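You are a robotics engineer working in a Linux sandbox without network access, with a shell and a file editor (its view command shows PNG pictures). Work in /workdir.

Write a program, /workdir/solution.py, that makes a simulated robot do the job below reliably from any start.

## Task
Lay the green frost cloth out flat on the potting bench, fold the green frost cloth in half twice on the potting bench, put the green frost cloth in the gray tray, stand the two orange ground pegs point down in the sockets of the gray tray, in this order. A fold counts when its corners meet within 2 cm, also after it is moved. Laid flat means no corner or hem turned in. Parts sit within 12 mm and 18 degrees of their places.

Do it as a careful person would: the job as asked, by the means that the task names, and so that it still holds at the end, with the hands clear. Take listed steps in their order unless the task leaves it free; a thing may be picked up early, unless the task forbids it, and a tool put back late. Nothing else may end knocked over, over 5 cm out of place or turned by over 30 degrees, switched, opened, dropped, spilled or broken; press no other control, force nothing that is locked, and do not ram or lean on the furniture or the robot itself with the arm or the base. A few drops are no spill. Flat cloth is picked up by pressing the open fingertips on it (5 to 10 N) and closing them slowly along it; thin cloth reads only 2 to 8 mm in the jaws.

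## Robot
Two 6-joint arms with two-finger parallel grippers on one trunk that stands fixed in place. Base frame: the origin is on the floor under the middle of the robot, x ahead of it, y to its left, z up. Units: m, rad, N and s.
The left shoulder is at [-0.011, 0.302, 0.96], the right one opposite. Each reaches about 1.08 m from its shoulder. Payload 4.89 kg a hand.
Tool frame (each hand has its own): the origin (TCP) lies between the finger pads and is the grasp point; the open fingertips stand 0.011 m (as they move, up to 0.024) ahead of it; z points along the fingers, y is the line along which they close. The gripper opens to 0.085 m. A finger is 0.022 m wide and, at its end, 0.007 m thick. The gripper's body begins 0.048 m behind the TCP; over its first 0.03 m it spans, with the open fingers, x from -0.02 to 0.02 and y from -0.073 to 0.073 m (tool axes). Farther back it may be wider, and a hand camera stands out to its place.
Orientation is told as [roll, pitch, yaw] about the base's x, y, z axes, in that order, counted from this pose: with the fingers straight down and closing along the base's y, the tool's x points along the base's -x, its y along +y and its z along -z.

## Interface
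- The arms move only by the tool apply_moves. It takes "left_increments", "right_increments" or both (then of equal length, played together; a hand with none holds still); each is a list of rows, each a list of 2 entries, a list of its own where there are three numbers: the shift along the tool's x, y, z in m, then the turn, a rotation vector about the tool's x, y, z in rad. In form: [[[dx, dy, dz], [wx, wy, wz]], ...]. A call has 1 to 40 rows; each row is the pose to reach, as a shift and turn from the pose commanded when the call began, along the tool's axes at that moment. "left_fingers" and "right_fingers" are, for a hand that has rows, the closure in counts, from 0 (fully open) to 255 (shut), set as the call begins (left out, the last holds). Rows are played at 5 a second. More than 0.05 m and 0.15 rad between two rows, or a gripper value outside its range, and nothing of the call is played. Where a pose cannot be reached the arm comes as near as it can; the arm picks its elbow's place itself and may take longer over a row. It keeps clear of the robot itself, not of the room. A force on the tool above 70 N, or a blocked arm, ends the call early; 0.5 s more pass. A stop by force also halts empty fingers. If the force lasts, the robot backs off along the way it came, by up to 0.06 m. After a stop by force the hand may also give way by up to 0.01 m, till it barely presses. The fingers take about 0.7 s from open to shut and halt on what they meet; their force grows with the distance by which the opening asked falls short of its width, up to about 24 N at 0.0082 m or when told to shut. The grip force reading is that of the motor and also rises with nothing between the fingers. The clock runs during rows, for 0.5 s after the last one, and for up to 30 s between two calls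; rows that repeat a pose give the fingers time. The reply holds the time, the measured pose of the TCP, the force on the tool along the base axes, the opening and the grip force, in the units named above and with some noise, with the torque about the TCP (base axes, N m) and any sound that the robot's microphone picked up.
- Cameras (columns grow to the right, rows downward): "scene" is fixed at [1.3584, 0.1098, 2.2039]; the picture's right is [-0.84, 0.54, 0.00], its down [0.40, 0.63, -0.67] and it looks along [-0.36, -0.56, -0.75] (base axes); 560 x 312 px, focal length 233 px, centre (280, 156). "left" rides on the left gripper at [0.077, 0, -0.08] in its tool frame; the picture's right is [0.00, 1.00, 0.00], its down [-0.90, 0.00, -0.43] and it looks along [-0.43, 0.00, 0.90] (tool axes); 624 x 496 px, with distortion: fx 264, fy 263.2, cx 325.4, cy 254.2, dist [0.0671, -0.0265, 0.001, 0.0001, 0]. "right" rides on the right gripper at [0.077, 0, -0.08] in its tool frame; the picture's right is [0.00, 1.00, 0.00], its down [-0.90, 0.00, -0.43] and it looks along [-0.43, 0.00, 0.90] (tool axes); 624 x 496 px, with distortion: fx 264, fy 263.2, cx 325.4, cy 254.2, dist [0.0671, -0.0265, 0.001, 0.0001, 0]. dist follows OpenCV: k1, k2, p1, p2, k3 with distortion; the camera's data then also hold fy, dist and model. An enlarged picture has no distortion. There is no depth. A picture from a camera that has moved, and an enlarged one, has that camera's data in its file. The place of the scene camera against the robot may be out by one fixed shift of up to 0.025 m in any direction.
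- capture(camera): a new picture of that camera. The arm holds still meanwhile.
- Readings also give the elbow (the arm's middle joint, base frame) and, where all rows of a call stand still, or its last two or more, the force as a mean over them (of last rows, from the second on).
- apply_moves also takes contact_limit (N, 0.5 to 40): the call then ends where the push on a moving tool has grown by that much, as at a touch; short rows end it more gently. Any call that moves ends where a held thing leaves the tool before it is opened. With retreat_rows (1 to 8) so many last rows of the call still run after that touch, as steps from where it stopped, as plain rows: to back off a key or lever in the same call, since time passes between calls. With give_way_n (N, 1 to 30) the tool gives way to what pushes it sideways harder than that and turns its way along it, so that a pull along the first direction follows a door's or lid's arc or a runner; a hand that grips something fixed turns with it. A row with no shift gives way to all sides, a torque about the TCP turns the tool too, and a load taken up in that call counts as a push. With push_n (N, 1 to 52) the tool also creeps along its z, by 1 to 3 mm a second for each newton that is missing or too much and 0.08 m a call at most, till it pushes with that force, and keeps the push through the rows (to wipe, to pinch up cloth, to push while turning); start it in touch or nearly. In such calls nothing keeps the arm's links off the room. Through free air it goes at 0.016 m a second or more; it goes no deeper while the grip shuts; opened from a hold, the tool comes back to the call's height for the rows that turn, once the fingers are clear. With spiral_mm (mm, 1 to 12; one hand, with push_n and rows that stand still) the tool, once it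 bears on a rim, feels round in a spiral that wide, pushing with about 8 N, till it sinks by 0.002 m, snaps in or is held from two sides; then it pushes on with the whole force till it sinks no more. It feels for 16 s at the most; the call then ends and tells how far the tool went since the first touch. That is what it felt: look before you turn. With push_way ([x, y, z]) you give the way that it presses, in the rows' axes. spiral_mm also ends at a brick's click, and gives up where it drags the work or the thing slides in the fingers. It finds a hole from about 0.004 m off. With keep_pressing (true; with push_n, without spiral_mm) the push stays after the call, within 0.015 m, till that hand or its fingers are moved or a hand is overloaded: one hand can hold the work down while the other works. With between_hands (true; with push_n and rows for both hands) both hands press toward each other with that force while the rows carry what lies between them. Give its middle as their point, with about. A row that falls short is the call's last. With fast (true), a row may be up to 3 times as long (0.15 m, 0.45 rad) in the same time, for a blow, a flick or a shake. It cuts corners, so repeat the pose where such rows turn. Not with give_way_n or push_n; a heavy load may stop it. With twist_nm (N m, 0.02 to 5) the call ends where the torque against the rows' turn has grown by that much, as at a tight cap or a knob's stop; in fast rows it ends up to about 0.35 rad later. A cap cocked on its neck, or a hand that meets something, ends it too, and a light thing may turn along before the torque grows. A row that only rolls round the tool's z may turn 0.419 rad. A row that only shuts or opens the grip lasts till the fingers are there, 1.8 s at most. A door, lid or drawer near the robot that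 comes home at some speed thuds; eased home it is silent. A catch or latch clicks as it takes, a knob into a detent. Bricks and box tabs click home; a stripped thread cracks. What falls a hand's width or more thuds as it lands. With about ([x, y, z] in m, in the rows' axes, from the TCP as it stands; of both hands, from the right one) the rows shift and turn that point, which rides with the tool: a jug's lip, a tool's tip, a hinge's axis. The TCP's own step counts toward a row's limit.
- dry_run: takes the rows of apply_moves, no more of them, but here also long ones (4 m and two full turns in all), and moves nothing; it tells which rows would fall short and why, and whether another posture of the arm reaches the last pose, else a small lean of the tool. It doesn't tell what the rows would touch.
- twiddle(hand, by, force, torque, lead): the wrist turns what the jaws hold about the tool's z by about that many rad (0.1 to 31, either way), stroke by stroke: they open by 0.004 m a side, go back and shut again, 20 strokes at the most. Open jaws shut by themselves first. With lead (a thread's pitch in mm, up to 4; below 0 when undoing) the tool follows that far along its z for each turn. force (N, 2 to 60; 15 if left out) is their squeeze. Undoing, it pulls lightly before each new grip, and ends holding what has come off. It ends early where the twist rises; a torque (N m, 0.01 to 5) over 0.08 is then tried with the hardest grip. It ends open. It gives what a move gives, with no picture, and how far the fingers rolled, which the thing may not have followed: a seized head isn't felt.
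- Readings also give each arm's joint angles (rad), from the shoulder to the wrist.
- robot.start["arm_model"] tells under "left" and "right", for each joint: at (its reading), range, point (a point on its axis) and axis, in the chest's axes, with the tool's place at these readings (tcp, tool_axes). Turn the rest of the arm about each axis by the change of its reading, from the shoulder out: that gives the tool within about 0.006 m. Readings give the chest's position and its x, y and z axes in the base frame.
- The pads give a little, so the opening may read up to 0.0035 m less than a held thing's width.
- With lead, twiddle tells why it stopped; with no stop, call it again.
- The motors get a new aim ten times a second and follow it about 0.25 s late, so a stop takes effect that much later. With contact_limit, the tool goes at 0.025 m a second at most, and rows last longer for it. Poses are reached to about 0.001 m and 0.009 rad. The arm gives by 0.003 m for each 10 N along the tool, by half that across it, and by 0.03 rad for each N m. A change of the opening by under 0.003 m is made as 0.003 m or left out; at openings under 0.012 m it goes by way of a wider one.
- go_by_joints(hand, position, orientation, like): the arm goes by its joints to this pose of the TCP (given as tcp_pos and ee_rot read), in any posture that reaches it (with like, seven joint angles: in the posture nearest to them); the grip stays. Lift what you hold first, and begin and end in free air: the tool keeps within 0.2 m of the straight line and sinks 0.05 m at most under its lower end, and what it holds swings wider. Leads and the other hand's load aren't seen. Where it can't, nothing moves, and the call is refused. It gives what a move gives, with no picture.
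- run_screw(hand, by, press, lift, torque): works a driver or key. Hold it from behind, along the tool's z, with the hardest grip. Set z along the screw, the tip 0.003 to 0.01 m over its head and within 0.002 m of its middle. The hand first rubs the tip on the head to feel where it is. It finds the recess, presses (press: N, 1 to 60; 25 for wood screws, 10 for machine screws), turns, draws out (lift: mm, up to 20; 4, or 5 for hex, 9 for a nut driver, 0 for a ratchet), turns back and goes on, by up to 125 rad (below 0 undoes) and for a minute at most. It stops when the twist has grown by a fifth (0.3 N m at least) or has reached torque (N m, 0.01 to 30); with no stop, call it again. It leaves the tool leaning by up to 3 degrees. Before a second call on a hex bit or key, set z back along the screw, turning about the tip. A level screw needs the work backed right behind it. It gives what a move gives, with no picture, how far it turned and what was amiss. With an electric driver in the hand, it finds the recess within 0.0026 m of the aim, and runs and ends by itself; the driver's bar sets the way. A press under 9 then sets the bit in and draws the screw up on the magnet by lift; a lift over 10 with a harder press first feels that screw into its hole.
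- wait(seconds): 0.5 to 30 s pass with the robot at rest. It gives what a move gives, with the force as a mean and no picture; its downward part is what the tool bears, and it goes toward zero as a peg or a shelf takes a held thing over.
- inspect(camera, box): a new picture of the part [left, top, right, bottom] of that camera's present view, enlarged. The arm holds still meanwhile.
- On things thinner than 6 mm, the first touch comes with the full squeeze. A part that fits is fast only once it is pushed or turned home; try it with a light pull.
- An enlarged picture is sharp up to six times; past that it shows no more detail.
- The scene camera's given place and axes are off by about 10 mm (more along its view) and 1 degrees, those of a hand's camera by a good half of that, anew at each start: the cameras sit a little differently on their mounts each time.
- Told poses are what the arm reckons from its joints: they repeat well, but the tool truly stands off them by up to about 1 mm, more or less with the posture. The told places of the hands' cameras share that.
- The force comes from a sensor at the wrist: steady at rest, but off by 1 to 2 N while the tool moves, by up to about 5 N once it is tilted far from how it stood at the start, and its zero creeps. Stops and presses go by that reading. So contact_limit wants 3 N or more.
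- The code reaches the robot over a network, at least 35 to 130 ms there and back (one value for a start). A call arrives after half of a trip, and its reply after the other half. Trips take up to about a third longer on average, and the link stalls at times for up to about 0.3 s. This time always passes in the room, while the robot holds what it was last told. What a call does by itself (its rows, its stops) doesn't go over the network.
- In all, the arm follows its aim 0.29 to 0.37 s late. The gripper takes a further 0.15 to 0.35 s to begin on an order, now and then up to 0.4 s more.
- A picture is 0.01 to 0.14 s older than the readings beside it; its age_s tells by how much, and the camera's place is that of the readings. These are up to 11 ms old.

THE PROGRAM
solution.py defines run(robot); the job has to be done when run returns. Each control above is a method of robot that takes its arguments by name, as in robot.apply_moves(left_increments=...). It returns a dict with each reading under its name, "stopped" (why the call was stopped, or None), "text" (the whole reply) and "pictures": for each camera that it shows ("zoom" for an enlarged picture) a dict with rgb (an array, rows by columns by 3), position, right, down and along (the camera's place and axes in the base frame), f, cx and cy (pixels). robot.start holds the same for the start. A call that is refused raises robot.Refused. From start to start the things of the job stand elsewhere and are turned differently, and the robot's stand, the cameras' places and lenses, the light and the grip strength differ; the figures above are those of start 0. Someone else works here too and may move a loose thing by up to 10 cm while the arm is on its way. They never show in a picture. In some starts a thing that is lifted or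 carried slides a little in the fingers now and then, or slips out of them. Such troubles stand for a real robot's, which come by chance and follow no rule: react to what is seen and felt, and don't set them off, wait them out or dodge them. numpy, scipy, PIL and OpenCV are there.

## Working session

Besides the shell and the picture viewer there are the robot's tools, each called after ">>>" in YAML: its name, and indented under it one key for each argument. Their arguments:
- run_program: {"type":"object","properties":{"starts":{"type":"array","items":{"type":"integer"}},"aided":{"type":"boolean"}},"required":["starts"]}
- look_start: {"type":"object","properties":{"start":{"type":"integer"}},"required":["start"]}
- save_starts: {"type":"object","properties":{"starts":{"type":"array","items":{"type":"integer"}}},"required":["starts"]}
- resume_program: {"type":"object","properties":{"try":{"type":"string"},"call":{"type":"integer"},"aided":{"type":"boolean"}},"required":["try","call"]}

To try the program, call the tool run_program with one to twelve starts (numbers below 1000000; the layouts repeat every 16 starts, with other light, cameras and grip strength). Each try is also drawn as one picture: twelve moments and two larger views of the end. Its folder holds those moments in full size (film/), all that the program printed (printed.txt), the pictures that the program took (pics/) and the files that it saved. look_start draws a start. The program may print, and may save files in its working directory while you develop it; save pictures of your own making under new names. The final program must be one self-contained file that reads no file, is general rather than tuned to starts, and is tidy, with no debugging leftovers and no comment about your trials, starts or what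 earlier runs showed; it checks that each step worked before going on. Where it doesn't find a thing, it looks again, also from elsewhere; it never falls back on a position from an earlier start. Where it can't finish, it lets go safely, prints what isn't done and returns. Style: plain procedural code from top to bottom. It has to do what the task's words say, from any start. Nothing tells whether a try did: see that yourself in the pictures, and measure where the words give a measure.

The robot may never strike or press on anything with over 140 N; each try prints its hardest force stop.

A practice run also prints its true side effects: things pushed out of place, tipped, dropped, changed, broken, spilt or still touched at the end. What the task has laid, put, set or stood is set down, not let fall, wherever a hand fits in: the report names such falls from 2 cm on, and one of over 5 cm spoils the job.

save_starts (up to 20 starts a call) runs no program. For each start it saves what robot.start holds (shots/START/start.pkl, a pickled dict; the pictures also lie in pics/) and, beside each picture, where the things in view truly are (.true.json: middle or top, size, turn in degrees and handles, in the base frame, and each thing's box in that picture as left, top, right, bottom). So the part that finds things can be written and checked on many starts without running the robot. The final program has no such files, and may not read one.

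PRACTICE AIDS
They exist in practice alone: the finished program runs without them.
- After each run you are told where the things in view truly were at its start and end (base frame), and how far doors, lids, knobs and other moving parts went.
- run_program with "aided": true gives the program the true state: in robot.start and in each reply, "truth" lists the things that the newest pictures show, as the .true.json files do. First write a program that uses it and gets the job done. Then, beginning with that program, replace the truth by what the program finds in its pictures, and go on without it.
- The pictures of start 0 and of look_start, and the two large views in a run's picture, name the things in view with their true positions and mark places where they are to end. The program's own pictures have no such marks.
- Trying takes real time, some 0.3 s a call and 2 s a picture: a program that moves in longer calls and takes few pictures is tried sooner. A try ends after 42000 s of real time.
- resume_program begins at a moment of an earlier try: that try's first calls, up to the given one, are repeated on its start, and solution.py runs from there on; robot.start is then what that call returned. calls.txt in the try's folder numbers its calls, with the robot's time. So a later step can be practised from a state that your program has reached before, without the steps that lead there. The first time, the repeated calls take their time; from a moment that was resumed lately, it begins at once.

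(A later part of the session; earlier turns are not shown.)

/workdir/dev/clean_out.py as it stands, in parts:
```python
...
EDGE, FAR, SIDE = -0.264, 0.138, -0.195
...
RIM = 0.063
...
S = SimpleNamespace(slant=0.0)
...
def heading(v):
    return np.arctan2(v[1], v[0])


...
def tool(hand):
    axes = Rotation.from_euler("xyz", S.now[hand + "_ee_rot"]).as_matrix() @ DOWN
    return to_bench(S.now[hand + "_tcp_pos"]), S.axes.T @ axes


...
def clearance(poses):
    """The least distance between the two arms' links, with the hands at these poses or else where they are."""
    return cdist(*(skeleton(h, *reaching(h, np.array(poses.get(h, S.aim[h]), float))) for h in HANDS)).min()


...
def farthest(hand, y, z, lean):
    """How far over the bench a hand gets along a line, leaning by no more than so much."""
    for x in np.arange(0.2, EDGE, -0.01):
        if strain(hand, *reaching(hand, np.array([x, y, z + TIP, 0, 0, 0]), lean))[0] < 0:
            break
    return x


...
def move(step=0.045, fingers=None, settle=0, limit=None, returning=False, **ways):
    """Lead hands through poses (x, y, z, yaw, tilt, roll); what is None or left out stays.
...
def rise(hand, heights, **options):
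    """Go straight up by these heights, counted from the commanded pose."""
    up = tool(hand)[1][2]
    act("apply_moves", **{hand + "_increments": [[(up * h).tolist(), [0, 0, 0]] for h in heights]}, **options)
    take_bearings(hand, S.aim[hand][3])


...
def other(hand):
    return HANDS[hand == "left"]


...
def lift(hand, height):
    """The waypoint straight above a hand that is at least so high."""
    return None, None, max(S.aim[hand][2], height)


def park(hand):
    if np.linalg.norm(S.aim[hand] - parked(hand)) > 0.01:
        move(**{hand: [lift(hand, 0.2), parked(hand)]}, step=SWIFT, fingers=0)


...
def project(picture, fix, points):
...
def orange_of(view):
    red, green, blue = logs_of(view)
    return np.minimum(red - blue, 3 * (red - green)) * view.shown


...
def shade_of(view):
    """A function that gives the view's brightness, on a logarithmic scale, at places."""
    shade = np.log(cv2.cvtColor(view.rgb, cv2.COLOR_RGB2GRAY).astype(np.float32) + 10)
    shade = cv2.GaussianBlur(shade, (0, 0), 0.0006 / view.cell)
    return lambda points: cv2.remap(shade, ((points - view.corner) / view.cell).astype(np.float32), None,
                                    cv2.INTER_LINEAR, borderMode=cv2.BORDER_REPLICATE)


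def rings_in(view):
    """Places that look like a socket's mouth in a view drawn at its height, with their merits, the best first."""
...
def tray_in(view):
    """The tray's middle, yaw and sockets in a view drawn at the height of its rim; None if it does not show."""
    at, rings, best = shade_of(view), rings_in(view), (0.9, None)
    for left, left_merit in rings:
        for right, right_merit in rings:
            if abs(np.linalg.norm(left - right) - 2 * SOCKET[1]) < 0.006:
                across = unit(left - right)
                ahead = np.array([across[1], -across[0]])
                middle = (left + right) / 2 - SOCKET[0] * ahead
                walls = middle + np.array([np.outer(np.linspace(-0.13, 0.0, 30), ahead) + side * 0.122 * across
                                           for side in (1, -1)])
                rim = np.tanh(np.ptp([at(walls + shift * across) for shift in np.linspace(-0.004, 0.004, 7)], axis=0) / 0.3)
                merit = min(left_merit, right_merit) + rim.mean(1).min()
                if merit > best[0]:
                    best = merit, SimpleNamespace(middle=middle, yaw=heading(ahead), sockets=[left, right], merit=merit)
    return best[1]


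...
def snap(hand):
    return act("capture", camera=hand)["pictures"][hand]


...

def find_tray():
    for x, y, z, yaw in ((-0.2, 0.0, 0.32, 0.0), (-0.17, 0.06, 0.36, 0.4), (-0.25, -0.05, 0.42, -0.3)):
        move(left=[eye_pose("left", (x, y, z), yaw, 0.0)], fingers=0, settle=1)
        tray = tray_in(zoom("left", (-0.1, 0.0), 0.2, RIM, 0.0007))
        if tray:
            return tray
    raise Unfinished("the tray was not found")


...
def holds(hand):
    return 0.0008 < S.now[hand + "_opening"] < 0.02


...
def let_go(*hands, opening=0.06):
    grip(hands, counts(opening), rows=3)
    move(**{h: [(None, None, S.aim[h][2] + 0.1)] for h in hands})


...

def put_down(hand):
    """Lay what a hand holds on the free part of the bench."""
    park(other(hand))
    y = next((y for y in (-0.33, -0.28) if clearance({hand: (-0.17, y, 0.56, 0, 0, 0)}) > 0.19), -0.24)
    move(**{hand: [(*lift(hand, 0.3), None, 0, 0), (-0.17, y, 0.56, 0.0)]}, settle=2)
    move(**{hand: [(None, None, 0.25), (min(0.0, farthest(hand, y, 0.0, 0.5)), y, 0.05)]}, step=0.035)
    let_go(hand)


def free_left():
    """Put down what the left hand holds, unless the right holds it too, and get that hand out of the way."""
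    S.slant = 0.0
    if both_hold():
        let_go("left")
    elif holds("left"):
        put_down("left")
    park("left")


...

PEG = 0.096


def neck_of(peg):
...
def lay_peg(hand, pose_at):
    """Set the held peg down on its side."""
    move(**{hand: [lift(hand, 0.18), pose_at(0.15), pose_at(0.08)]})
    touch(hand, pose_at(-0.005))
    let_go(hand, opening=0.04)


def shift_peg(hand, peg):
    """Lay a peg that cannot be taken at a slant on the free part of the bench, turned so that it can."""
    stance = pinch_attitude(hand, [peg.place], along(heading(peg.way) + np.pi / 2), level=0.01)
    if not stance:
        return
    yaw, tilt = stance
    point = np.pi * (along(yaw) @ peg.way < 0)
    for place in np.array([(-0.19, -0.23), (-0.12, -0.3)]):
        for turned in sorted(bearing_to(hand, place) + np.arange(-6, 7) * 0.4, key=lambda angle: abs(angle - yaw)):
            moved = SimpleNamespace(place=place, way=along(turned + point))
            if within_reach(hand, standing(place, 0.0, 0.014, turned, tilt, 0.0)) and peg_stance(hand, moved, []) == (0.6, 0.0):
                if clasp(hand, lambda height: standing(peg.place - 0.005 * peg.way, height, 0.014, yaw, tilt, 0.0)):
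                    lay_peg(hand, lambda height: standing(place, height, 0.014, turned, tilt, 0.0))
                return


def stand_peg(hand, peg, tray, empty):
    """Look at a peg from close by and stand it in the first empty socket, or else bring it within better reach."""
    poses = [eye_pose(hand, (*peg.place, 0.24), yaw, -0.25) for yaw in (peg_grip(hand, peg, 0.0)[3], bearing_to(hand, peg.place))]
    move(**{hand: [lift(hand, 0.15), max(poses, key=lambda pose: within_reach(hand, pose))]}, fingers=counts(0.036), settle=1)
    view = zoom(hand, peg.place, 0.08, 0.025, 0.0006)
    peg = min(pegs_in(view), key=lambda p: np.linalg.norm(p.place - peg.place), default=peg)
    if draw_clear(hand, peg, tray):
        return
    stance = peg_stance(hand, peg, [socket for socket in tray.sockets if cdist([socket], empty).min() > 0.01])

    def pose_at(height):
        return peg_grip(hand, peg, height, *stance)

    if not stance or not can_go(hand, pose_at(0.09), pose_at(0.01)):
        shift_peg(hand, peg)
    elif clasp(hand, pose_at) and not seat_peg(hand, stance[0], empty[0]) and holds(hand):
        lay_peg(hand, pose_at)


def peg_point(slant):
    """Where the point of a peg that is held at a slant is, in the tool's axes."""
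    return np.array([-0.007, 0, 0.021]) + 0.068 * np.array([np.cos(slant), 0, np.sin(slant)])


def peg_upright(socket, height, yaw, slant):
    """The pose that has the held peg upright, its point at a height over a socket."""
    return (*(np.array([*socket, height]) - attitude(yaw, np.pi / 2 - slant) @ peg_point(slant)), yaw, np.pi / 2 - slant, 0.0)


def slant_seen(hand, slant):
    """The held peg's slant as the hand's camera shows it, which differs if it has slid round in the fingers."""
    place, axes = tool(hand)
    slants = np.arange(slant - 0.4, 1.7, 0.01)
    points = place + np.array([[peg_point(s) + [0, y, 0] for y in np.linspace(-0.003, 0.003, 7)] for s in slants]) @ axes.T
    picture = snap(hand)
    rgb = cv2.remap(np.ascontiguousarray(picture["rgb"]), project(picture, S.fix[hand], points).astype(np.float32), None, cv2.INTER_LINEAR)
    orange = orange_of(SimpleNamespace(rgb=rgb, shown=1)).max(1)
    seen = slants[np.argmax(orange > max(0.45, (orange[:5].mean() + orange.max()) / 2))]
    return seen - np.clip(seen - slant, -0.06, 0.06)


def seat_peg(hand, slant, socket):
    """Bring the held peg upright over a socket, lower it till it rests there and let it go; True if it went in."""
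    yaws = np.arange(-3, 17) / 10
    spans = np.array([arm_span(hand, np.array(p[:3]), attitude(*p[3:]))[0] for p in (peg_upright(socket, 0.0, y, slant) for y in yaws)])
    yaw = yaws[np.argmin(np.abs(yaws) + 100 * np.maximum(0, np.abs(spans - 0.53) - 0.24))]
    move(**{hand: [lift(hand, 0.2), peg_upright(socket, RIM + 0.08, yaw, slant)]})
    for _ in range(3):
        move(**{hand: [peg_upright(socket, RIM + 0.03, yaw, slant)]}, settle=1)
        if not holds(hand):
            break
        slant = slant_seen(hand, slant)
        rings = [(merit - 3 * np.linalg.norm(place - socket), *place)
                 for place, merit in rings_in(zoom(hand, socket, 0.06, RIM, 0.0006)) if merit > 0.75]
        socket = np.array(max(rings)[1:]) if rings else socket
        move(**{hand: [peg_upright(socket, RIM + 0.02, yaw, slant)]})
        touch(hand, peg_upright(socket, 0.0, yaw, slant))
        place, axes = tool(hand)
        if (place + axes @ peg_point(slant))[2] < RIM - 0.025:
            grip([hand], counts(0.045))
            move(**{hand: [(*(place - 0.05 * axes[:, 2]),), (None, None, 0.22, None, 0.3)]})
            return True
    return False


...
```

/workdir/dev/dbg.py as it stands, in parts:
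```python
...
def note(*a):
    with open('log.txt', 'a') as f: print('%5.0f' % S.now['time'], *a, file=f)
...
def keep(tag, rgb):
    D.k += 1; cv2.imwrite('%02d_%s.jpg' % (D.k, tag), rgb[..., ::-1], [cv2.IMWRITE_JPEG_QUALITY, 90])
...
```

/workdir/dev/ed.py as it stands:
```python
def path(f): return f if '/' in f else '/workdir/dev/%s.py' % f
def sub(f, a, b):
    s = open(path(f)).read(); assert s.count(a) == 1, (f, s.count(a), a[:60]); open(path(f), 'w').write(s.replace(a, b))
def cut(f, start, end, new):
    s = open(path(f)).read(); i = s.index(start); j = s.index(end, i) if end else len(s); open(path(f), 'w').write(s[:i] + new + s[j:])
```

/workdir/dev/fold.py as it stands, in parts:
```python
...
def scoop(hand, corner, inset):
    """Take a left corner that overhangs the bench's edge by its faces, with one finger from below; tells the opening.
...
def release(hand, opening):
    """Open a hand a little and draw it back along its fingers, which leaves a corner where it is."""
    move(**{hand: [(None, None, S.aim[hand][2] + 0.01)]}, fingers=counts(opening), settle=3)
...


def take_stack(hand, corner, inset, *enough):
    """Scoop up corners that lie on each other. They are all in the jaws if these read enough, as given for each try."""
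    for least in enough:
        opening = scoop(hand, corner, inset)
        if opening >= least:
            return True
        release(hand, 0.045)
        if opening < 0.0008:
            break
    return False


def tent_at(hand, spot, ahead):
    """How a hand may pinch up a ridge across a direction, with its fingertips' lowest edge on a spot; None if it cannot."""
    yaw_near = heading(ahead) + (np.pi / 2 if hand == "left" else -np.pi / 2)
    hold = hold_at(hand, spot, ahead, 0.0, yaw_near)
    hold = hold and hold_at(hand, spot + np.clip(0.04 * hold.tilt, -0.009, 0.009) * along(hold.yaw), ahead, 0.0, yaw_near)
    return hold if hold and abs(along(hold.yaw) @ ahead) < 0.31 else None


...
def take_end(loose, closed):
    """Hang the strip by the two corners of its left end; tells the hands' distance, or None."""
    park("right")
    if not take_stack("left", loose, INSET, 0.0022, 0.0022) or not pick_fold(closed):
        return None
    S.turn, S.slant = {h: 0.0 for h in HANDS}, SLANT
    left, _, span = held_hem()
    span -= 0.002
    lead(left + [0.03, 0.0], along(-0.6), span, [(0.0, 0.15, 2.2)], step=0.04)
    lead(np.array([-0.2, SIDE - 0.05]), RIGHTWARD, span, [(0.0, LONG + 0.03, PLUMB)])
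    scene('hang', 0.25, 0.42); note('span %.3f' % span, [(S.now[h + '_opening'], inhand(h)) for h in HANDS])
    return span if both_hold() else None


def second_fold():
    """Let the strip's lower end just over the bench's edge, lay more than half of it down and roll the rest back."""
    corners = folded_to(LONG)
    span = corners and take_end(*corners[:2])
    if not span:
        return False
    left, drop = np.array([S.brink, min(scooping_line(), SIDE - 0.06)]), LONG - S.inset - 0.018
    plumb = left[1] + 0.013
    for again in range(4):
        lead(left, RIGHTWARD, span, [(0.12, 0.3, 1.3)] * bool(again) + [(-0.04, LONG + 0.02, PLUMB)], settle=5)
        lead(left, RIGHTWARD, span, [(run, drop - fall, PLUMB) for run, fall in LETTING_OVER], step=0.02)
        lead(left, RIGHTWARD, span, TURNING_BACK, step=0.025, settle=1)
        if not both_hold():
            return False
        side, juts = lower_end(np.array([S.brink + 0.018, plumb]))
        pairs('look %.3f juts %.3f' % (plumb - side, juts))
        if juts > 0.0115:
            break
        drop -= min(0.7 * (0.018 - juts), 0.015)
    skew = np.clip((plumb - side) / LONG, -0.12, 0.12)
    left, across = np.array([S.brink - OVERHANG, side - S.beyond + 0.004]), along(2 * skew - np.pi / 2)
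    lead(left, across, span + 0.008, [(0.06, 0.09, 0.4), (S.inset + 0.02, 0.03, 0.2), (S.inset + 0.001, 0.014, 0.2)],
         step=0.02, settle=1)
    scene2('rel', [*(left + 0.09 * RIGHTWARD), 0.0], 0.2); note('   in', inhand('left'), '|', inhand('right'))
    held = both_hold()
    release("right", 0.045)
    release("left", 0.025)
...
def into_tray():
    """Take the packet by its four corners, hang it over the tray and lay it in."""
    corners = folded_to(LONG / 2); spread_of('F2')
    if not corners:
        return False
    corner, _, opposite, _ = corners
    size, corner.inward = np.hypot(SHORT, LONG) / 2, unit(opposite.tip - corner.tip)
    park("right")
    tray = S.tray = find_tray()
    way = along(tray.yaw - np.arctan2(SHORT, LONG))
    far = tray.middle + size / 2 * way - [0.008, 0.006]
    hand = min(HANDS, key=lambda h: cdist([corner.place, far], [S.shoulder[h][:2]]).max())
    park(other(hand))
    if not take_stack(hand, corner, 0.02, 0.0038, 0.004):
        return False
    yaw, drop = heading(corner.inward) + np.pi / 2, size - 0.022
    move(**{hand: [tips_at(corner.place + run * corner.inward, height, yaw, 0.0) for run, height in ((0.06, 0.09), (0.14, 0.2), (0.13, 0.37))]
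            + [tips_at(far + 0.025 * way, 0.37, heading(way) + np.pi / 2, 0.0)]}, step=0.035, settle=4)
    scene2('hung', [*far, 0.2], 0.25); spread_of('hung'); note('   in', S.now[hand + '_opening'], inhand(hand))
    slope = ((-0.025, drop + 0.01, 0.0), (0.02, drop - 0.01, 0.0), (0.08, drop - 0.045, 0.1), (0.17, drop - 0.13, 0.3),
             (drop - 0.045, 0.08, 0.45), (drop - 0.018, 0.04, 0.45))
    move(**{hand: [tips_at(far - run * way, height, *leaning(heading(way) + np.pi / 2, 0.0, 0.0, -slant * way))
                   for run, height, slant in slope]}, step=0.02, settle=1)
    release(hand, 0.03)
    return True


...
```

```bash
cd /workdir; python3 dev/t30.py 109 | cut -c1-220; grep -h -E "F2 K|tray K|TRAY box|VERDICT|scooped 0.00(3[6-9]|[4-9])" runs/109_start*/log.txt | sed -E 's/K \[.*\] max3/max3/; s/box \[.*\]\] sides/sides/; s/ +/ /g' | cut -c1-100 | tr '\n' '|' | sed -E 's/\| [0-9]+ F2/\nF2/g; s/\| [0-9]+ /| /g'
```

```text
109 107 L11 t915 side -0.003 juts 0.017 low [26, 20] -> [25, 20] up [25, 26] dy -1 max 28 43 T10 False
109 113 L1 t584 side 0.011 juts 0.017 low [23, 19] -> [24, 20] up [22, 26] dy 4 max 14 43 T12 True
109 80 L0 t1142 side 0.023 juts 0.015 low [20, 22] -> [19, 22] up [22, 25] dy 2 max 19 4 T7 True
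109 81 L1 t1351 side 0.008 juts 0.009 low [17, 21] | side 0.006 juts 0.012 low [25, 30] -> [26, 30] up [25, 29] dy 1 max 31 47 T24 True
109 84 L4 t372 side 0.020 juts 0.015 low [21, 26] -> [23, 28] up [25, 25] dy 1 max 12 44 T9 True
109 84 L4 t810 side 0.037 juts 0.018 low [22, 21] -> [23, 22] up [27, 26] dy 2 max 16 44 T14 True
109 84 L4 t1426 side 0.039 juts 0.021 low [22, 22] -> [22, 23] up [24, 24] dy -1 max 16 44 T14 False
109 88 L8 t441 side 0.035 juts 0.018 low [21, 17] -> [21, 20] up [22, 24] dy 6 max 11 4 T6 True
109 88 L8 t1130 side 0.045 juts 0.015 low [14, 12] -> [14, 13] up [20, 19] dy 2 max 10 4 T9 True
109 89 L9 t682 side 0.017 juts 0.017 low [19, 23] -> [20, 23] up [30, 25] dy 1 max 34 41 T9 True
109 89 L9 t1391 side 0.029 juts 0.015 low [13, 20] -> [16, 22] up [28, 24] dy 7 max 16 41 T11 True
109 91 L11 t574 side 0.011 juts 0.020 low [27, 17] -> [27, 17] up [20, 31] dy -1 max 21 44 T17 True
109 91 L11 t1270 side 0.015 juts 0.017 low [19, 15] -> [19, 15] up [30, 20] dy -4 max 34 44 T32 False
109 92 L12 t849 side 0.044 juts 0.015 low [17, 17] -> [17, 17] up [27, 29] dy 1 max 18 43 T12 True
109 92 L12 t1430 side 0.032 juts 0.023 low [1, 29] -> [5, 26] up [23, 24] dy 12 max 29 48 T28 False
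109 96 L0 t480 side 0.041 juts 0.006 low [7, 5] | side 0.039 juts 0.024 low [29, 28] -> [29, 29] up [18, 22] dy 18 max 40 36 36 RF
109 96 L0 t1277 side 0.039 juts 0.022 low [19, 25] -> [26, 43] up [14, 26] dy 47 max 80 29 32 RF
 930 F2 max3 28 max2 12| scooped 0.0043 k0(12,0,-15) k1(4,1,-16) k2(5,-1,-21) k3(6,-1,-28)| tray max3 10 max2 9| TRAY sides [232. 213. 212. 175.] gaps [7, 6, 30, 5] dent 20 area 0.228| VERDICT False| tray max3 10 max2 9| TRAY sides [232. 221. 212. 175.] gaps [7, 12, 30, 6] dent 20 area 0.229
F2 max3 14 max2 13| scooped 0.0043 k0(3,-2,-29) k1(-1,-0,-29) k2(7,0,-18) k3(-6,1,-21)| tray max3 12 max2 12| TRAY sides [226. 187. 226. 189.] gaps [6, 2, 1, 2] dent 4 area 0.251| VERDICT True| tray max3 12 max2 12| TRAY sides [225. 187. 226. 188.] gaps [6, 2, 1, 2] dent 4 area 0.251
F2 max3 19 max2 7| scooped 0.004 k0(1,-1,-23) k1(-0,-1,-24) k2(-0,1,-19) k3(-2,1,-16)| tray max3 7 max2 4| TRAY sides [226. 187. 227. 186.] gaps [6, 1, 2, 1] dent 5 area 0.251| VERDICT True
F2 max3 31 max2 20| scooped 0.0047 k0(7,1,-25) k1(-5,2,4) k2(8,-1,-30) k3(5,-0,-30)| tray max3 24 max2 14| TRAY sides [223. 187. 226. 187.] gaps [5, 2, 2, 3] dent 4 area 0.245| VERDICT True
F2 max3 12 max2 7| scooped 0.0044 k0(-0,-1,-26) k1(-4,-1,-26) k2(1,0,-25) k3(-1,1,-16)| tray max3 9 max2 8| TRAY sides [225. 188. 228. 186.] gaps [3, 5, 3, 2] dent 3 area 0.251| VERDICT True| tray max3 9 max2 8| TRAY sides [225. 188. 228. 186.] gaps [3, 4, 3, 2] dent 2 area 0.251
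F2 max3 16 max2 8| scooped 0.0044 k0(-1,1,-15) k1(-1,0,-19) k2(-1,-1,-27) k3(4,-2,-25)| tray max3 14 max2 8| TRAY sides [222. 187. 223. 188.] gaps [1, 2, 1, 1] dent 3 area 0.250| VERDICT True| tray max3 14 max2 8| TRAY sides [222. 187. 224. 188.] gaps [0, 2, 1, 1] dent 3 area 0.250
F2 max3 16 max2 7| scooped 0.0044 k0(-3,-1,-25) k1(0,-2,-22) k2(-3,1,-16) k3(-1,1,-21)| tray max3 14 max2 10| TRAY sides [197. 223. 162. 183.] gaps [30, 12, 2, 1] dent 24 area 0.207| VERDICT False
F2 max3 11 max2 11| scooped 0.004 k0(1,-2,-25) k1(-3,-0,-27) k2(-3,-0,-17) k3(-1,1,-14)| tray max3 6 max2 4| TRAY sides [223. 189. 226. 187.] gaps [1, 1, 2, 1] dent 3 area 0.251| VERDICT True| tray max3 6 max2 4| TRAY sides [224. 189. 226. 186.] gaps [2, 2, 3, 1] dent 5 area 0.251
F2 max3 10 max2 8| scooped 0.004 k0(-4,1,-12) k1(-7,0,-12) k2(-5,-1,-22) k3(-2,-2,-19)| tray max3 9 max2 7| TRAY sides [228. 187. 224. 190.] gaps [7, 2, 2, 0] dent 6 area 0.251| VERDICT True
F2 max3 34 max2 21| scooped 0.0041 k0(2,-1,-29) k1(-0,-0,-29) k2(5,1,-20) k3(-5,1,-22)| tray max3 9 max2 9| TRAY sides [227. 188. 226. 184.] gaps [4, 2, 2, 1] dent 2 area 0.250| VERDICT True| tray max3 9 max2 9| TRAY sides [226. 188. 226. 185.] gaps [4, 2, 1, 1] dent 2 area 0.249
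F2 max3 16 max2 11| scooped 0.0041 k0(-2,0,-11) k1(0,1,-18) k2(0,-1,-27) k3(-1,1,-29)| tray max3 11 max2 11| TRAY sides [224. 189. 224. 187.] gaps [3, 1, 1, 2] dent 5 area 0.251| VERDICT True
F2 max3 21 max2 15| scooped 0.0044 k0(9,1,-25) k1(5,-1,-13) k2(8,2,-12) k3(-7,2,-22)| tray max3 17 max2 17| TRAY sides [205. 200. 230. 196.] gaps [13, 8, 10, 1] dent 12 area 0.238| VERDICT True| tray max3 17 max2 17| TRAY sides [205. 201. 230. 196.] gaps [13, 8, 10, 1] dent 13 area 0.238
F2 max3 34 max2 21| scooped 0.0044 k0(3,1,-7) k1(-7,1,-19) k2(23,16,-19) k3(21,-1,-17)| tray max3 32 max2 32| TRAY sides [223. 181. 230. 193.] gaps [15, 30, 7, 3] dent 25 area 0.233| VERDICT False
F2 max3 18 max2 14| scooped 0.0043 k0(3,0,-30) k1(3,-1,-26) k2(-4,2,-15) k3(-5,1,-19)| tray max3 12 max2 9| TRAY sides [224. 190. 225. 189.] gaps [4, 4, 2, 2] dent 3 area 0.251| VERDICT True| tray max3 12 max2 9| TRAY sides [225. 190. 225. 190.] gaps [4, 4, 3, 2] dent 4 area 0.251
F2 max3 29 max2 28| scooped 0.0048 k0(10,1,-18) k1(4,2,8) k2(8,-1,-24) k3(5,-1,-24)| tray max3 28 max2 14| TRAY sides [218. 191. 228. 171.] gaps [6, 3, 3, 20] dent 18 area 0.251| VERDICT False
F2 max3 40 max2 40| scooped 0.0036 k0(-10,0,-22) k1(-0,-1,-19) k2(5,2,-22) k3(24,1,-7)| scooped 0.0036 k0(-6,1,-27) k1(3,-1,-25) k2(9,1,-28) k3(28,1,-11)
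F2 max3 80 max2 73| tray max3 203 max2 203|
```

```bash
cd /workdir; grep -E "scooped.*k0.*k1.*k2.*k3" runs/09[4-9]_start*/log.txt runs/10*_start*/log.txt | python3 -c "
import sys,re,numpy as np
from collections import defaultdict
R=defaultdict(list)
for l in sys.stdin:
    o=float(re.search(r'scooped (\S+)',l).group(1)); k=np.array([list(map(int,m.split(','))) for m in re.findall(r'k\d\(([^)]*)\)',l)])
    d=max(np.linalg.norm(a-b) for a in k for b in k)
    R[o].append('%s:%d'%(l[5:8]+'/'+l.split('start')[1].split('/')[0],d))
for o in sorted(R): print(o,' '.join(R[o]))
"
```

```text
0.0023 108/65:45 108/65:50
0.0024 108/78:43 108/78:45
0.0029 109/96:84
0.0032 108/64:44 108/64:47 108/64:36 108/69:23 109/96:79
0.0033 108/75:50
0.0035 108/64:26 108/69:26 108/78:24 108/78:14
0.0036 105/51:36 108/67:21 108/71:22 109/96:37 109/96:37
0.0039 105/56:9 105/56:14 105/59:22 108/71:21 108/71:20
0.004 108/67:22 108/73:12 108/77:11 109/80:8 109/88:13 109/88:10
0.0041 105/53:11 105/61:10 105/61:11 105/62:12 105/62:14 108/64:12 108/66:5 108/78:25 108/78:15 109/89:10 109/89:18
0.0043 105/53:5 105/55:9 105/63:7 109/107:14 109/113:13 109/92:16
0.0044 105/51:39 105/57:17 108/74:12 108/75:45 108/79:7 109/84:10 109/84:12 109/84:9 109/91:18 109/91:33
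0.0045 108/69:7
0.0047 109/81:36
0.0048 109/92:32
0.0059 108/75:16
```

```bash
cd /workdir; for f in core flat fold pegs; do cp dev/$f.py dev/${f}_109.py; done; cat > dev/e1.py <<'E'
import sys; sys.path.insert(0,'dev')
from ed import *
sub('core','shade_of(view), rings_in(view), (0.9, None)','shade_of(view), rings_in(view), (1.45, None)')
sub('core','''                if merit > best[0]:
                    best = merit, SimpleNamespace(middle=middle, yaw=heading(ahead), sockets=[left, right], merit=merit)''',
'''                if merit > best[0] and ahead[0] > 0.7:
                    best = merit, SimpleNamespace(middle=middle, yaw=heading(ahead), sockets=[left, right])''')
sub('core','''def find_tray():
    for x, y, z, yaw in ((-0.2, 0.0, 0.32, 0.0), (-0.17, 0.06, 0.36, 0.4), (-0.25, -0.05, 0.42, -0.3)):''',
'''def find_tray():
    """The tray as the left hand sees it, from one place after another, since the hand's shadow may blur a socket."""
    for x, y, z, yaw in ((-0.2, 0.0, 0.32, 0.0), (-0.26, 0.0, 0.36, 0.0), (-0.17, 0.06, 0.36, 0.4), (-0.25, -0.05, 0.42, -0.3),
                         (-0.22, 0.1, 0.3, 0.0)):''')
cut('flat','def put_down(hand):','def free_left','''def put_down(hand):
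    """Lay what a hand holds on the free part of the bench, as far right as the other arm lets it."""
    park(other(hand))
    for y in (-0.33, -0.28, -0.24, -0.2, -0.15, -0.1):
        way = [(None, max(S.aim[hand][1], y), max(S.aim[hand][2], 0.3)), (-0.17, y, 0.56, 0.0, 0.0, 0.0)]
        if clearance({hand: way[1]}) > 0.2 and move(**{hand: way}, settle=2):
            break
    y = min(y, -0.24)
    move(**{hand: [(None, y, 0.25), (min(0.0, farthest(hand, y, 0.0, 0.5)), y, 0.05)]}, step=0.035)
    let_go(hand)


''')
cut('fold','def take_stack','def tent_at','''def take_stack(hand, corner, inset, *ranges):
    """Scoop up corners that lie on each other. All are in the jaws, none turned in, if these read within a try's range."""
    for least, most in ranges:
        opening = scoop(hand, corner, inset)
        if least <= opening <= most:
            return True
        release(hand, 0.045)
        if opening < 0.0008:
            break
    return False


''')
sub('fold','INSET, 0.0022, 0.0022)','INSET, (0.0022, 0.01), (0.0022, 0.01))')
sub('fold','0.02, 0.0038, 0.004)','0.02, (0.0038, 0.0046), (0.004, 0.0046))')
sub('fold','for again in range(4):','for again in range(5):')
sub('fold','''        if juts > 0.0115:
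            break
        drop -= min(0.7 * (0.018 - juts), 0.015)''','''        if juts > 0.008:
            break
        drop -= np.interp(juts, (-0.02, 0.0), (0.012, 0.0035))''')
cut('pegs','def slant_seen','def seat_peg','''def slant_seen(hand, slant):
    """The held peg's slant: the one it was taken at, unless the hand's camera shows that it has slid round."""
    place, axes = tool(hand)
    slants = np.arange(slant - 0.4, 1.7, 0.01)
    points = place + np.array([[peg_point(s) + [0, y, 0] for y in np.linspace(-0.003, 0.003, 7)] for s in slants]) @ axes.T
    picture = snap(hand); keep('hand', picture['rgb'])
    rgb = cv2.remap(np.ascontiguousarray(picture["rgb"]), project(picture, S.fix[hand], points).astype(np.float32), None, cv2.INTER_LINEAR)
    orange = orange_of(SimpleNamespace(rgb=rgb, shown=1)).max(1)
    seen = slants[np.argmax(orange > max(0.45, (orange[:5].mean() + orange.max()) / 2))]
    note('slant', slant, seen)
    return seen if seen > slant + 0.1 else slant


''')
sub('pegs','def seat_peg(hand, slant, socket):','def seat_peg(hand, taken_at, socket):')
sub('pegs','(peg_upright(socket, 0.0, y, slant) for y in yaws)','(peg_upright(socket, 0.0, y, taken_at) for y in yaws)')
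sub('pegs','''peg_upright(socket, RIM + 0.08, yaw, slant)]})
    for _ in range(3):
        move(**{hand: [peg_upright(socket, RIM + 0.03, yaw, slant)]}, settle=1)
        if not holds(hand):
            break
        slant = slant_seen(hand, slant)
''','''peg_upright(socket, RIM + 0.08, yaw, taken_at)]})
    for more in (0.0, 0.12, -0.12):
        move(**{hand: [lift(hand, peg_upright(socket, RIM + 0.02, yaw, taken_at)[2]), peg_upright(socket, RIM + 0.03, yaw, taken_at)]}, settle=1)
        if not holds(hand):
            break
        slant = slant_seen(hand, taken_at) + more
''')
sub('pegs','PEG = 0.096\n','PEG = 0.096\nSPARE = np.array([(-0.19, -0.23), (-0.12, -0.3)])\n')
sub('pegs','for place in np.array([(-0.19, -0.23), (-0.12, -0.3)]):','for place in SPARE:')
sub('pegs','''and holds(hand):
        lay_peg(hand, pose_at)
''','''and holds(hand):
        if peg.place[0] < EDGE + 0.025:
            peg.place = SPARE[0]
        lay_peg(hand, pose_at)
''')
E
python3 dev/e1.py; python3 dev/clean.py; grep -n -B12 -A3 "PEGS\|UNFIN" runs/109_start89/log.txt | cut -c1-160 | tail -30; cat dev/mock5.py | cut -c1-250; nproc
```

```text
unused: []
1698 lines; longest 145
233- 1631 seated [-0.1549 -0.0605  0.0645] 0.0107
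234- 1649 heads [np.float64(0.83), np.float64(0.0)]
235- 1652 heads [np.float64(0.74), np.float64(0.0)]
236- 1656 heads [np.float64(0.73), np.float64(0.0)]
237- 1660 heads [np.float64(0.73), np.float64(0.0)]
238- 1666 heads [np.float64(0.73), np.float64(0.0)]
239- 1669 heads [np.float64(0.72), np.float64(0.0)]
240- 1672 heads [np.float64(0.73), np.float64(0.0)]
241- 1676 heads [np.float64(0.74), np.float64(0.0)]
242- 1680 heads [np.float64(0.74), np.float64(0.0)]
243- 1685 heads [np.float64(0.72), np.float64(0.0)]
244- 1689 heads [np.float64(0.73), np.float64(0.0)]
245: 1689 UNFINISHED the pegs do not both stand in the sockets
exec(open('/workdir/dev/mock.py').read().split("if __name__")[0])
import re
for n in map(int, sys.argv[1:]):
    begin(n); r = []; D.thick = 0
    note = lambda *a: r.append(re.sub(r"\(0.002, '', ", '', ' '.join(map(str, a)))[:32]) if re.search('no stance|side|span|turn out', str(a[0])) else None
    def kite():
        G.polys = []; G.poly = rect(-0.2, -0.05, -0.3, -0.55); pick_corner('right', corners_of(overview())[0])
        G.poly = [(-0.235, -0.25), (-0.19, -0.35), (-0.1, -0.35), (-0.12, -0.23)]; G.pulls = 4; take_tail(); S.turn = {h: np.pi/2 for h in HANDS}
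    kite(); G.spans = [0.345, 0.43]; G.polys = [rect(-0.25, 0.0, -0.2, -0.56)]; r.append(('LS', spread(PLUMB, 0.6))); free_left()
    kite(); G.spans = [0.55, 0.345, 0.43]
    G.polys = [[(-0.264, -0.21), (-0.264, -0.73), (0.0, -0.53), (-0.04, -0.47), (0.0, -0.42)], rect(-0.25, 0.0, -0.2, -0.56)]; r.append(('LS2', spread(PLUMB, 0.6))); free_left()
    G.polys = []; G.poly = rect(-0.22, 0.1, -0.19, -0.56); take_hem(near_hem(overview())); G.spans = [0.345, 0.43]; G.polys = [rect(-0.25, 0.0, -0.2, -0.56)]; r.append(('LS3', spread(0.0, 0.41))); free_left()
    report(n, re.sub(r' +', ' ', str(r)))
2
```

```bash
cd /workdir; cat > dev/e1.py <<'E'
import sys; sys.path.insert(0,'dev')
from ed import *
sub('pegs','[lift(hand, peg_upright(socket, RIM + 0.02, yaw, taken_at)[2]), peg_upright','[peg_upright')
sub('pegs','''0.22, None, 0.3)]})
            return True
''','''0.22, None, 0.3)]})
            return True
        rise(hand, [0.015, 0.03])
''')
sub('pegs','''        if peg.place[0] < EDGE + 0.025:
            peg.place = SPARE[0]
''','''        peg.place[0] = max(peg.place[0], EDGE + 0.03)
''')
E
python3 dev/e1.py; python3 dev/clean.py; python3 dev/mock5.py 0 1 9 | cut -c1-400; python3 dev/t29.py 109 | cut -c1-1100
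```

```text
unused: []
1698 lines; longest 142
0 t 321 ['span 0.387 [10), 0)] [0, 0, 4]', 'span 0.428 [-156), -91)] [0, 0, ', ('LS', True), 'span 0.550 [10), 0)] [0, 0, 4]', 'span 0.390 [-156), -91)] [0, 0, ', ('LS2', True), 'span 0.343 [90), -90)] [0, 0, 4]', 'side [-0.251 -0.199] 1.0', 'span 0.427 [25), -91)] [0, 0, 4]', ('LS3', True)]
     arms closer_look<pick_corner 0.026 [[-0.05, -0.2, 0.27], [-0.19, -0.28, 0.23]]
1 t 356 ['span 0.387 [17), 0)] [0, 0, 4]', 'span 0.428 [-148), -90)] [0, 0, ', ('LS', True), 'span 0.550 [17), 0)] [0, 0, 4]', 'span 0.390 [-148), -90)] [0, 0, ', ('LS2', True), 'span 0.343 [88), -90)] [0, 0, 4]', 'side [-0.251 -0.199] 1.0', 'span 0.427 [33), -90)] [0, 0, 4]', ('LS3', True)]
     arms long_side<spread 0.013 [[-0.31, -0.26, 0.41], [-0.31, -0.64, 0.4]]
     arms closer_look<pick_corner 0.021 [[-0.08, -0.21, 0.28], [-0.15, -0.32, 0.24]]
9 t 353 ['span 0.387 [14), 0)] [0, 0, 4]', 'span 0.428 [-150), -90)] [0, 0, ', ('LS', True), 'span 0.550 [14), 0)] [0, 0, 4]', 'span 0.390 [-150), -90)] [0, 0, ', ('LS2', True), 'span 0.343 [89), -90)] [0, 0, 4]', 'side [-0.251 -0.199] 1.0', 'span 0.430 [31), -90)] [0, 0, 4]', ('LS3', True)]
     arms long_side<spread 0.02 [[-0.31, -0.26, 0.41], [-0.31, -0.63, 0.41]]
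     arms closer_look<pick_corner 0.012 [[-0.05, -0.21, 0.26], [-0.15, -0.32, 0.24]]
     arms pinch<pick_corner 0.003 [[-0.05, -0.21, 0.26], [-0.24, -0.22, 0.1]]
07 A.17 t S484(0/2:85) T372,213 S263(0/1) t S581(3/1) T407,271,161 S423(3/0) A.75 S444(2/1:39) x t S538(3/1:41) T408 S441(3/0) A.81 s A.77 S422(2/1:32) A.99 **FLAT@745** RT@974 t S563(0/2:36) T304 S335(0/1) side S423(0/3) A.85 x S443(1/2:40) A.97 p A.98 p A.98 p A.98 p A.95 p A.97 s A.98 s A.98 s
12 A.19 t S504(0/2:80) T389,240 S422(0/3) A.48 s A.45 S434(1:44/2) A.92 s A.96 s A.99 **FLAT@281** RF@438 A.47 s A.49 s A.48 t S525(1/3:61) T389,305 S406(1/2) A.53 S430(0/3) x t S527(1/3) T357,328 S359(1/0) side- A.20 t S478(0:38/2:99) T486,304,334 S381(0:35/3) A.29 t S573(0/2) T504,399,326,302 S432(0/3) A.49 S426(1/2) A.82 p A.84 s A.94 s A.98 p A.99 A.99 p A.99 s A.95 p A.96 s A.94 s A.99 S399(0/3) A.85 p
13 A.27 t x S584(1/3) T456,390 x S426(1/2) A.50 F! S430(0/3) A.67 p A.67 s A.74 s A.90 s A.98 **FLAT@400** RT@651 t S552(2:42/0:41) T297,358 S353(2:34/3) side- A.18 x t x S369(0:135/2:32) T115 t S591(2/0:32) T377 S429(2/1) A.47 S439(3/0) x A.16 x t S492(0/2:87) T296 S354(0/1:31) side S427(0/3)
80 A.19 t S506(0/2:83) T292 S291(0/1:38) side S420(0/3) A.49 S436(1:41/2) A.87 p A.87 s A.97 p A1 p A1 s A1 A1 s A.99 **FLAT@359** RF@510 A.49 s A.49 s A.50 t S458(0/3:162) A.16 t x S466(1/3:168) T395,285 S318(1/0) side S389(1/2) A.53 s A.51 S410(0/3) A.83 p A.84 s A.96 s A.96 s A1 p A.99 **FLAT@996** RT@1211
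81 A.27 t S575(1/3) T359 x S358(1/1:371) A.19 x x t x x S411(2:34/0:179) T461,328 F! S399(2/1) A.46 s A.43 x S427(3/0) A.61 p A.62 p A.62 s A.69 s A.79 s A.84 s A.95 s A.95 A.95 A.95 S414(2/1) x A.16 t S512(2/0:98) T353 S407(2/1) A.47 S436(3/0) A.67 p A.67 s A.74 s A.80 s A.95 s A.93 A.93 A.93 S428(2/1) A.65 p A.65 s A.73 s A.88 s A.95 s A.99 **FLAT@1170** RT@1428
84 A.22 t x S506(0/2:96) T364,309 S341(0/1) side S406(0/3) A.98 **FLAT@244** RT@434 t S544(2/0:36) T382,303 S408(2/1) A.77 S419(3/0) A.99 p A1 **FLAT@682** RT@873 t S519(1/3:34) T313 S341(1/0) side x x S375(1/2) A.74 S393(0/3:38) A.89 s A.89 s A.89 S424(1/2) A1 **FLAT@1280** RT@1492
88 A.21 t S592(1/3) T399 S414(1/2) A.74 S444(0/3) A.99 p A1 **FLAT@287** RT@505 A.17 t S331(2:158/1:169) T387,285 S422(2:108/0:56) A.30 t S524(2/0:50) T380 S421(2/1) A.82 s A.80 x S429(3/0) A.99 **FLAT@978** RT@1195
89 A.21 t S439(1:40/3:65) T403,224 S409(1:43/2) A.38 S469(1:51/3) T386,232 S414(1:51/2) A.41 s A.36 S438(0/3) A.70 p A.70 s A.79 s A.94 s A.99 **FLAT@510** RT@749 t S516(2/0:37) T369,307 S398(2/1) A.54 F! S413(3:31/0) A.75 s A.80 A.80 s A.96 A.96 s A.94 A.94 A.94 S413(2/1) A.72 p A.72 s A.80 s A.98 s A.95 s A.99 **FLAT@1186** RT@1458 s
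91 A.17 t S504(0/2:86) T387,238 S418(0/3) A.68 s A.64 S435(1/2) A.98 p A.99 **FLAT@398** RT@640 t S526(3:40/1) T281 S314(3:39/2) side S372(3:38/0) A.80 S437(2:44/1:40) A.98 A.99 x S425(3/0) A1 **FLAT@1089** RT@1340
92 A.17 t S509(0/2:80) T482,377,306 S407(0/3) A.75 x x S453(1/1:483) A.21 t S516(3/1:78) T306 S306(3/2) side S451(3/0:128) A.43 t S521(0:59/2) T394 S421(0:56/3) A.55 s A.52 S418(1/2) A.99 p A.99 **FLAT@701** RT@912 A.20 t S531(3/1:31) T282 S323(3/2) side S358(3/0) A.77 s A.75 S397(2/1:54) A.99 p A.99 **FLAT@1270** RT@1494
96 A.20 t x S521(0/2:75) T409,284 S426(0/3) A.54 s A.52 S433(1/2) A.85 s A.99 s A.98 **FLAT@343** RF@580 A.25 t t S330(3/1:214) T316 S330(3/2) side S427(3/0) A.50 s A.48 x x S426(1:444/1) t S549(3/1) T394,316 S396(3/0) A.60 s A.57 S428(2/1) A.86 p A.87 s A1 s A.97 p A.97 **FLAT@1142** RF@1362 A.26 A.25 t t S360(3/2:184) T360 S346(3/0:54) side-
97 A.27 t S572(1:31/3) T366,292 x x S369(1:31/2:140) side- A.17 t t S238(1/0) T167 t S480(1/3:118) T258 x S318(1/0) side- A.18 x x x t S499(0:139/2) T380 S435(0:137/3) A.32 t S485(1:35/3:116) T249 S320(1:36/0) x A.03 s
```

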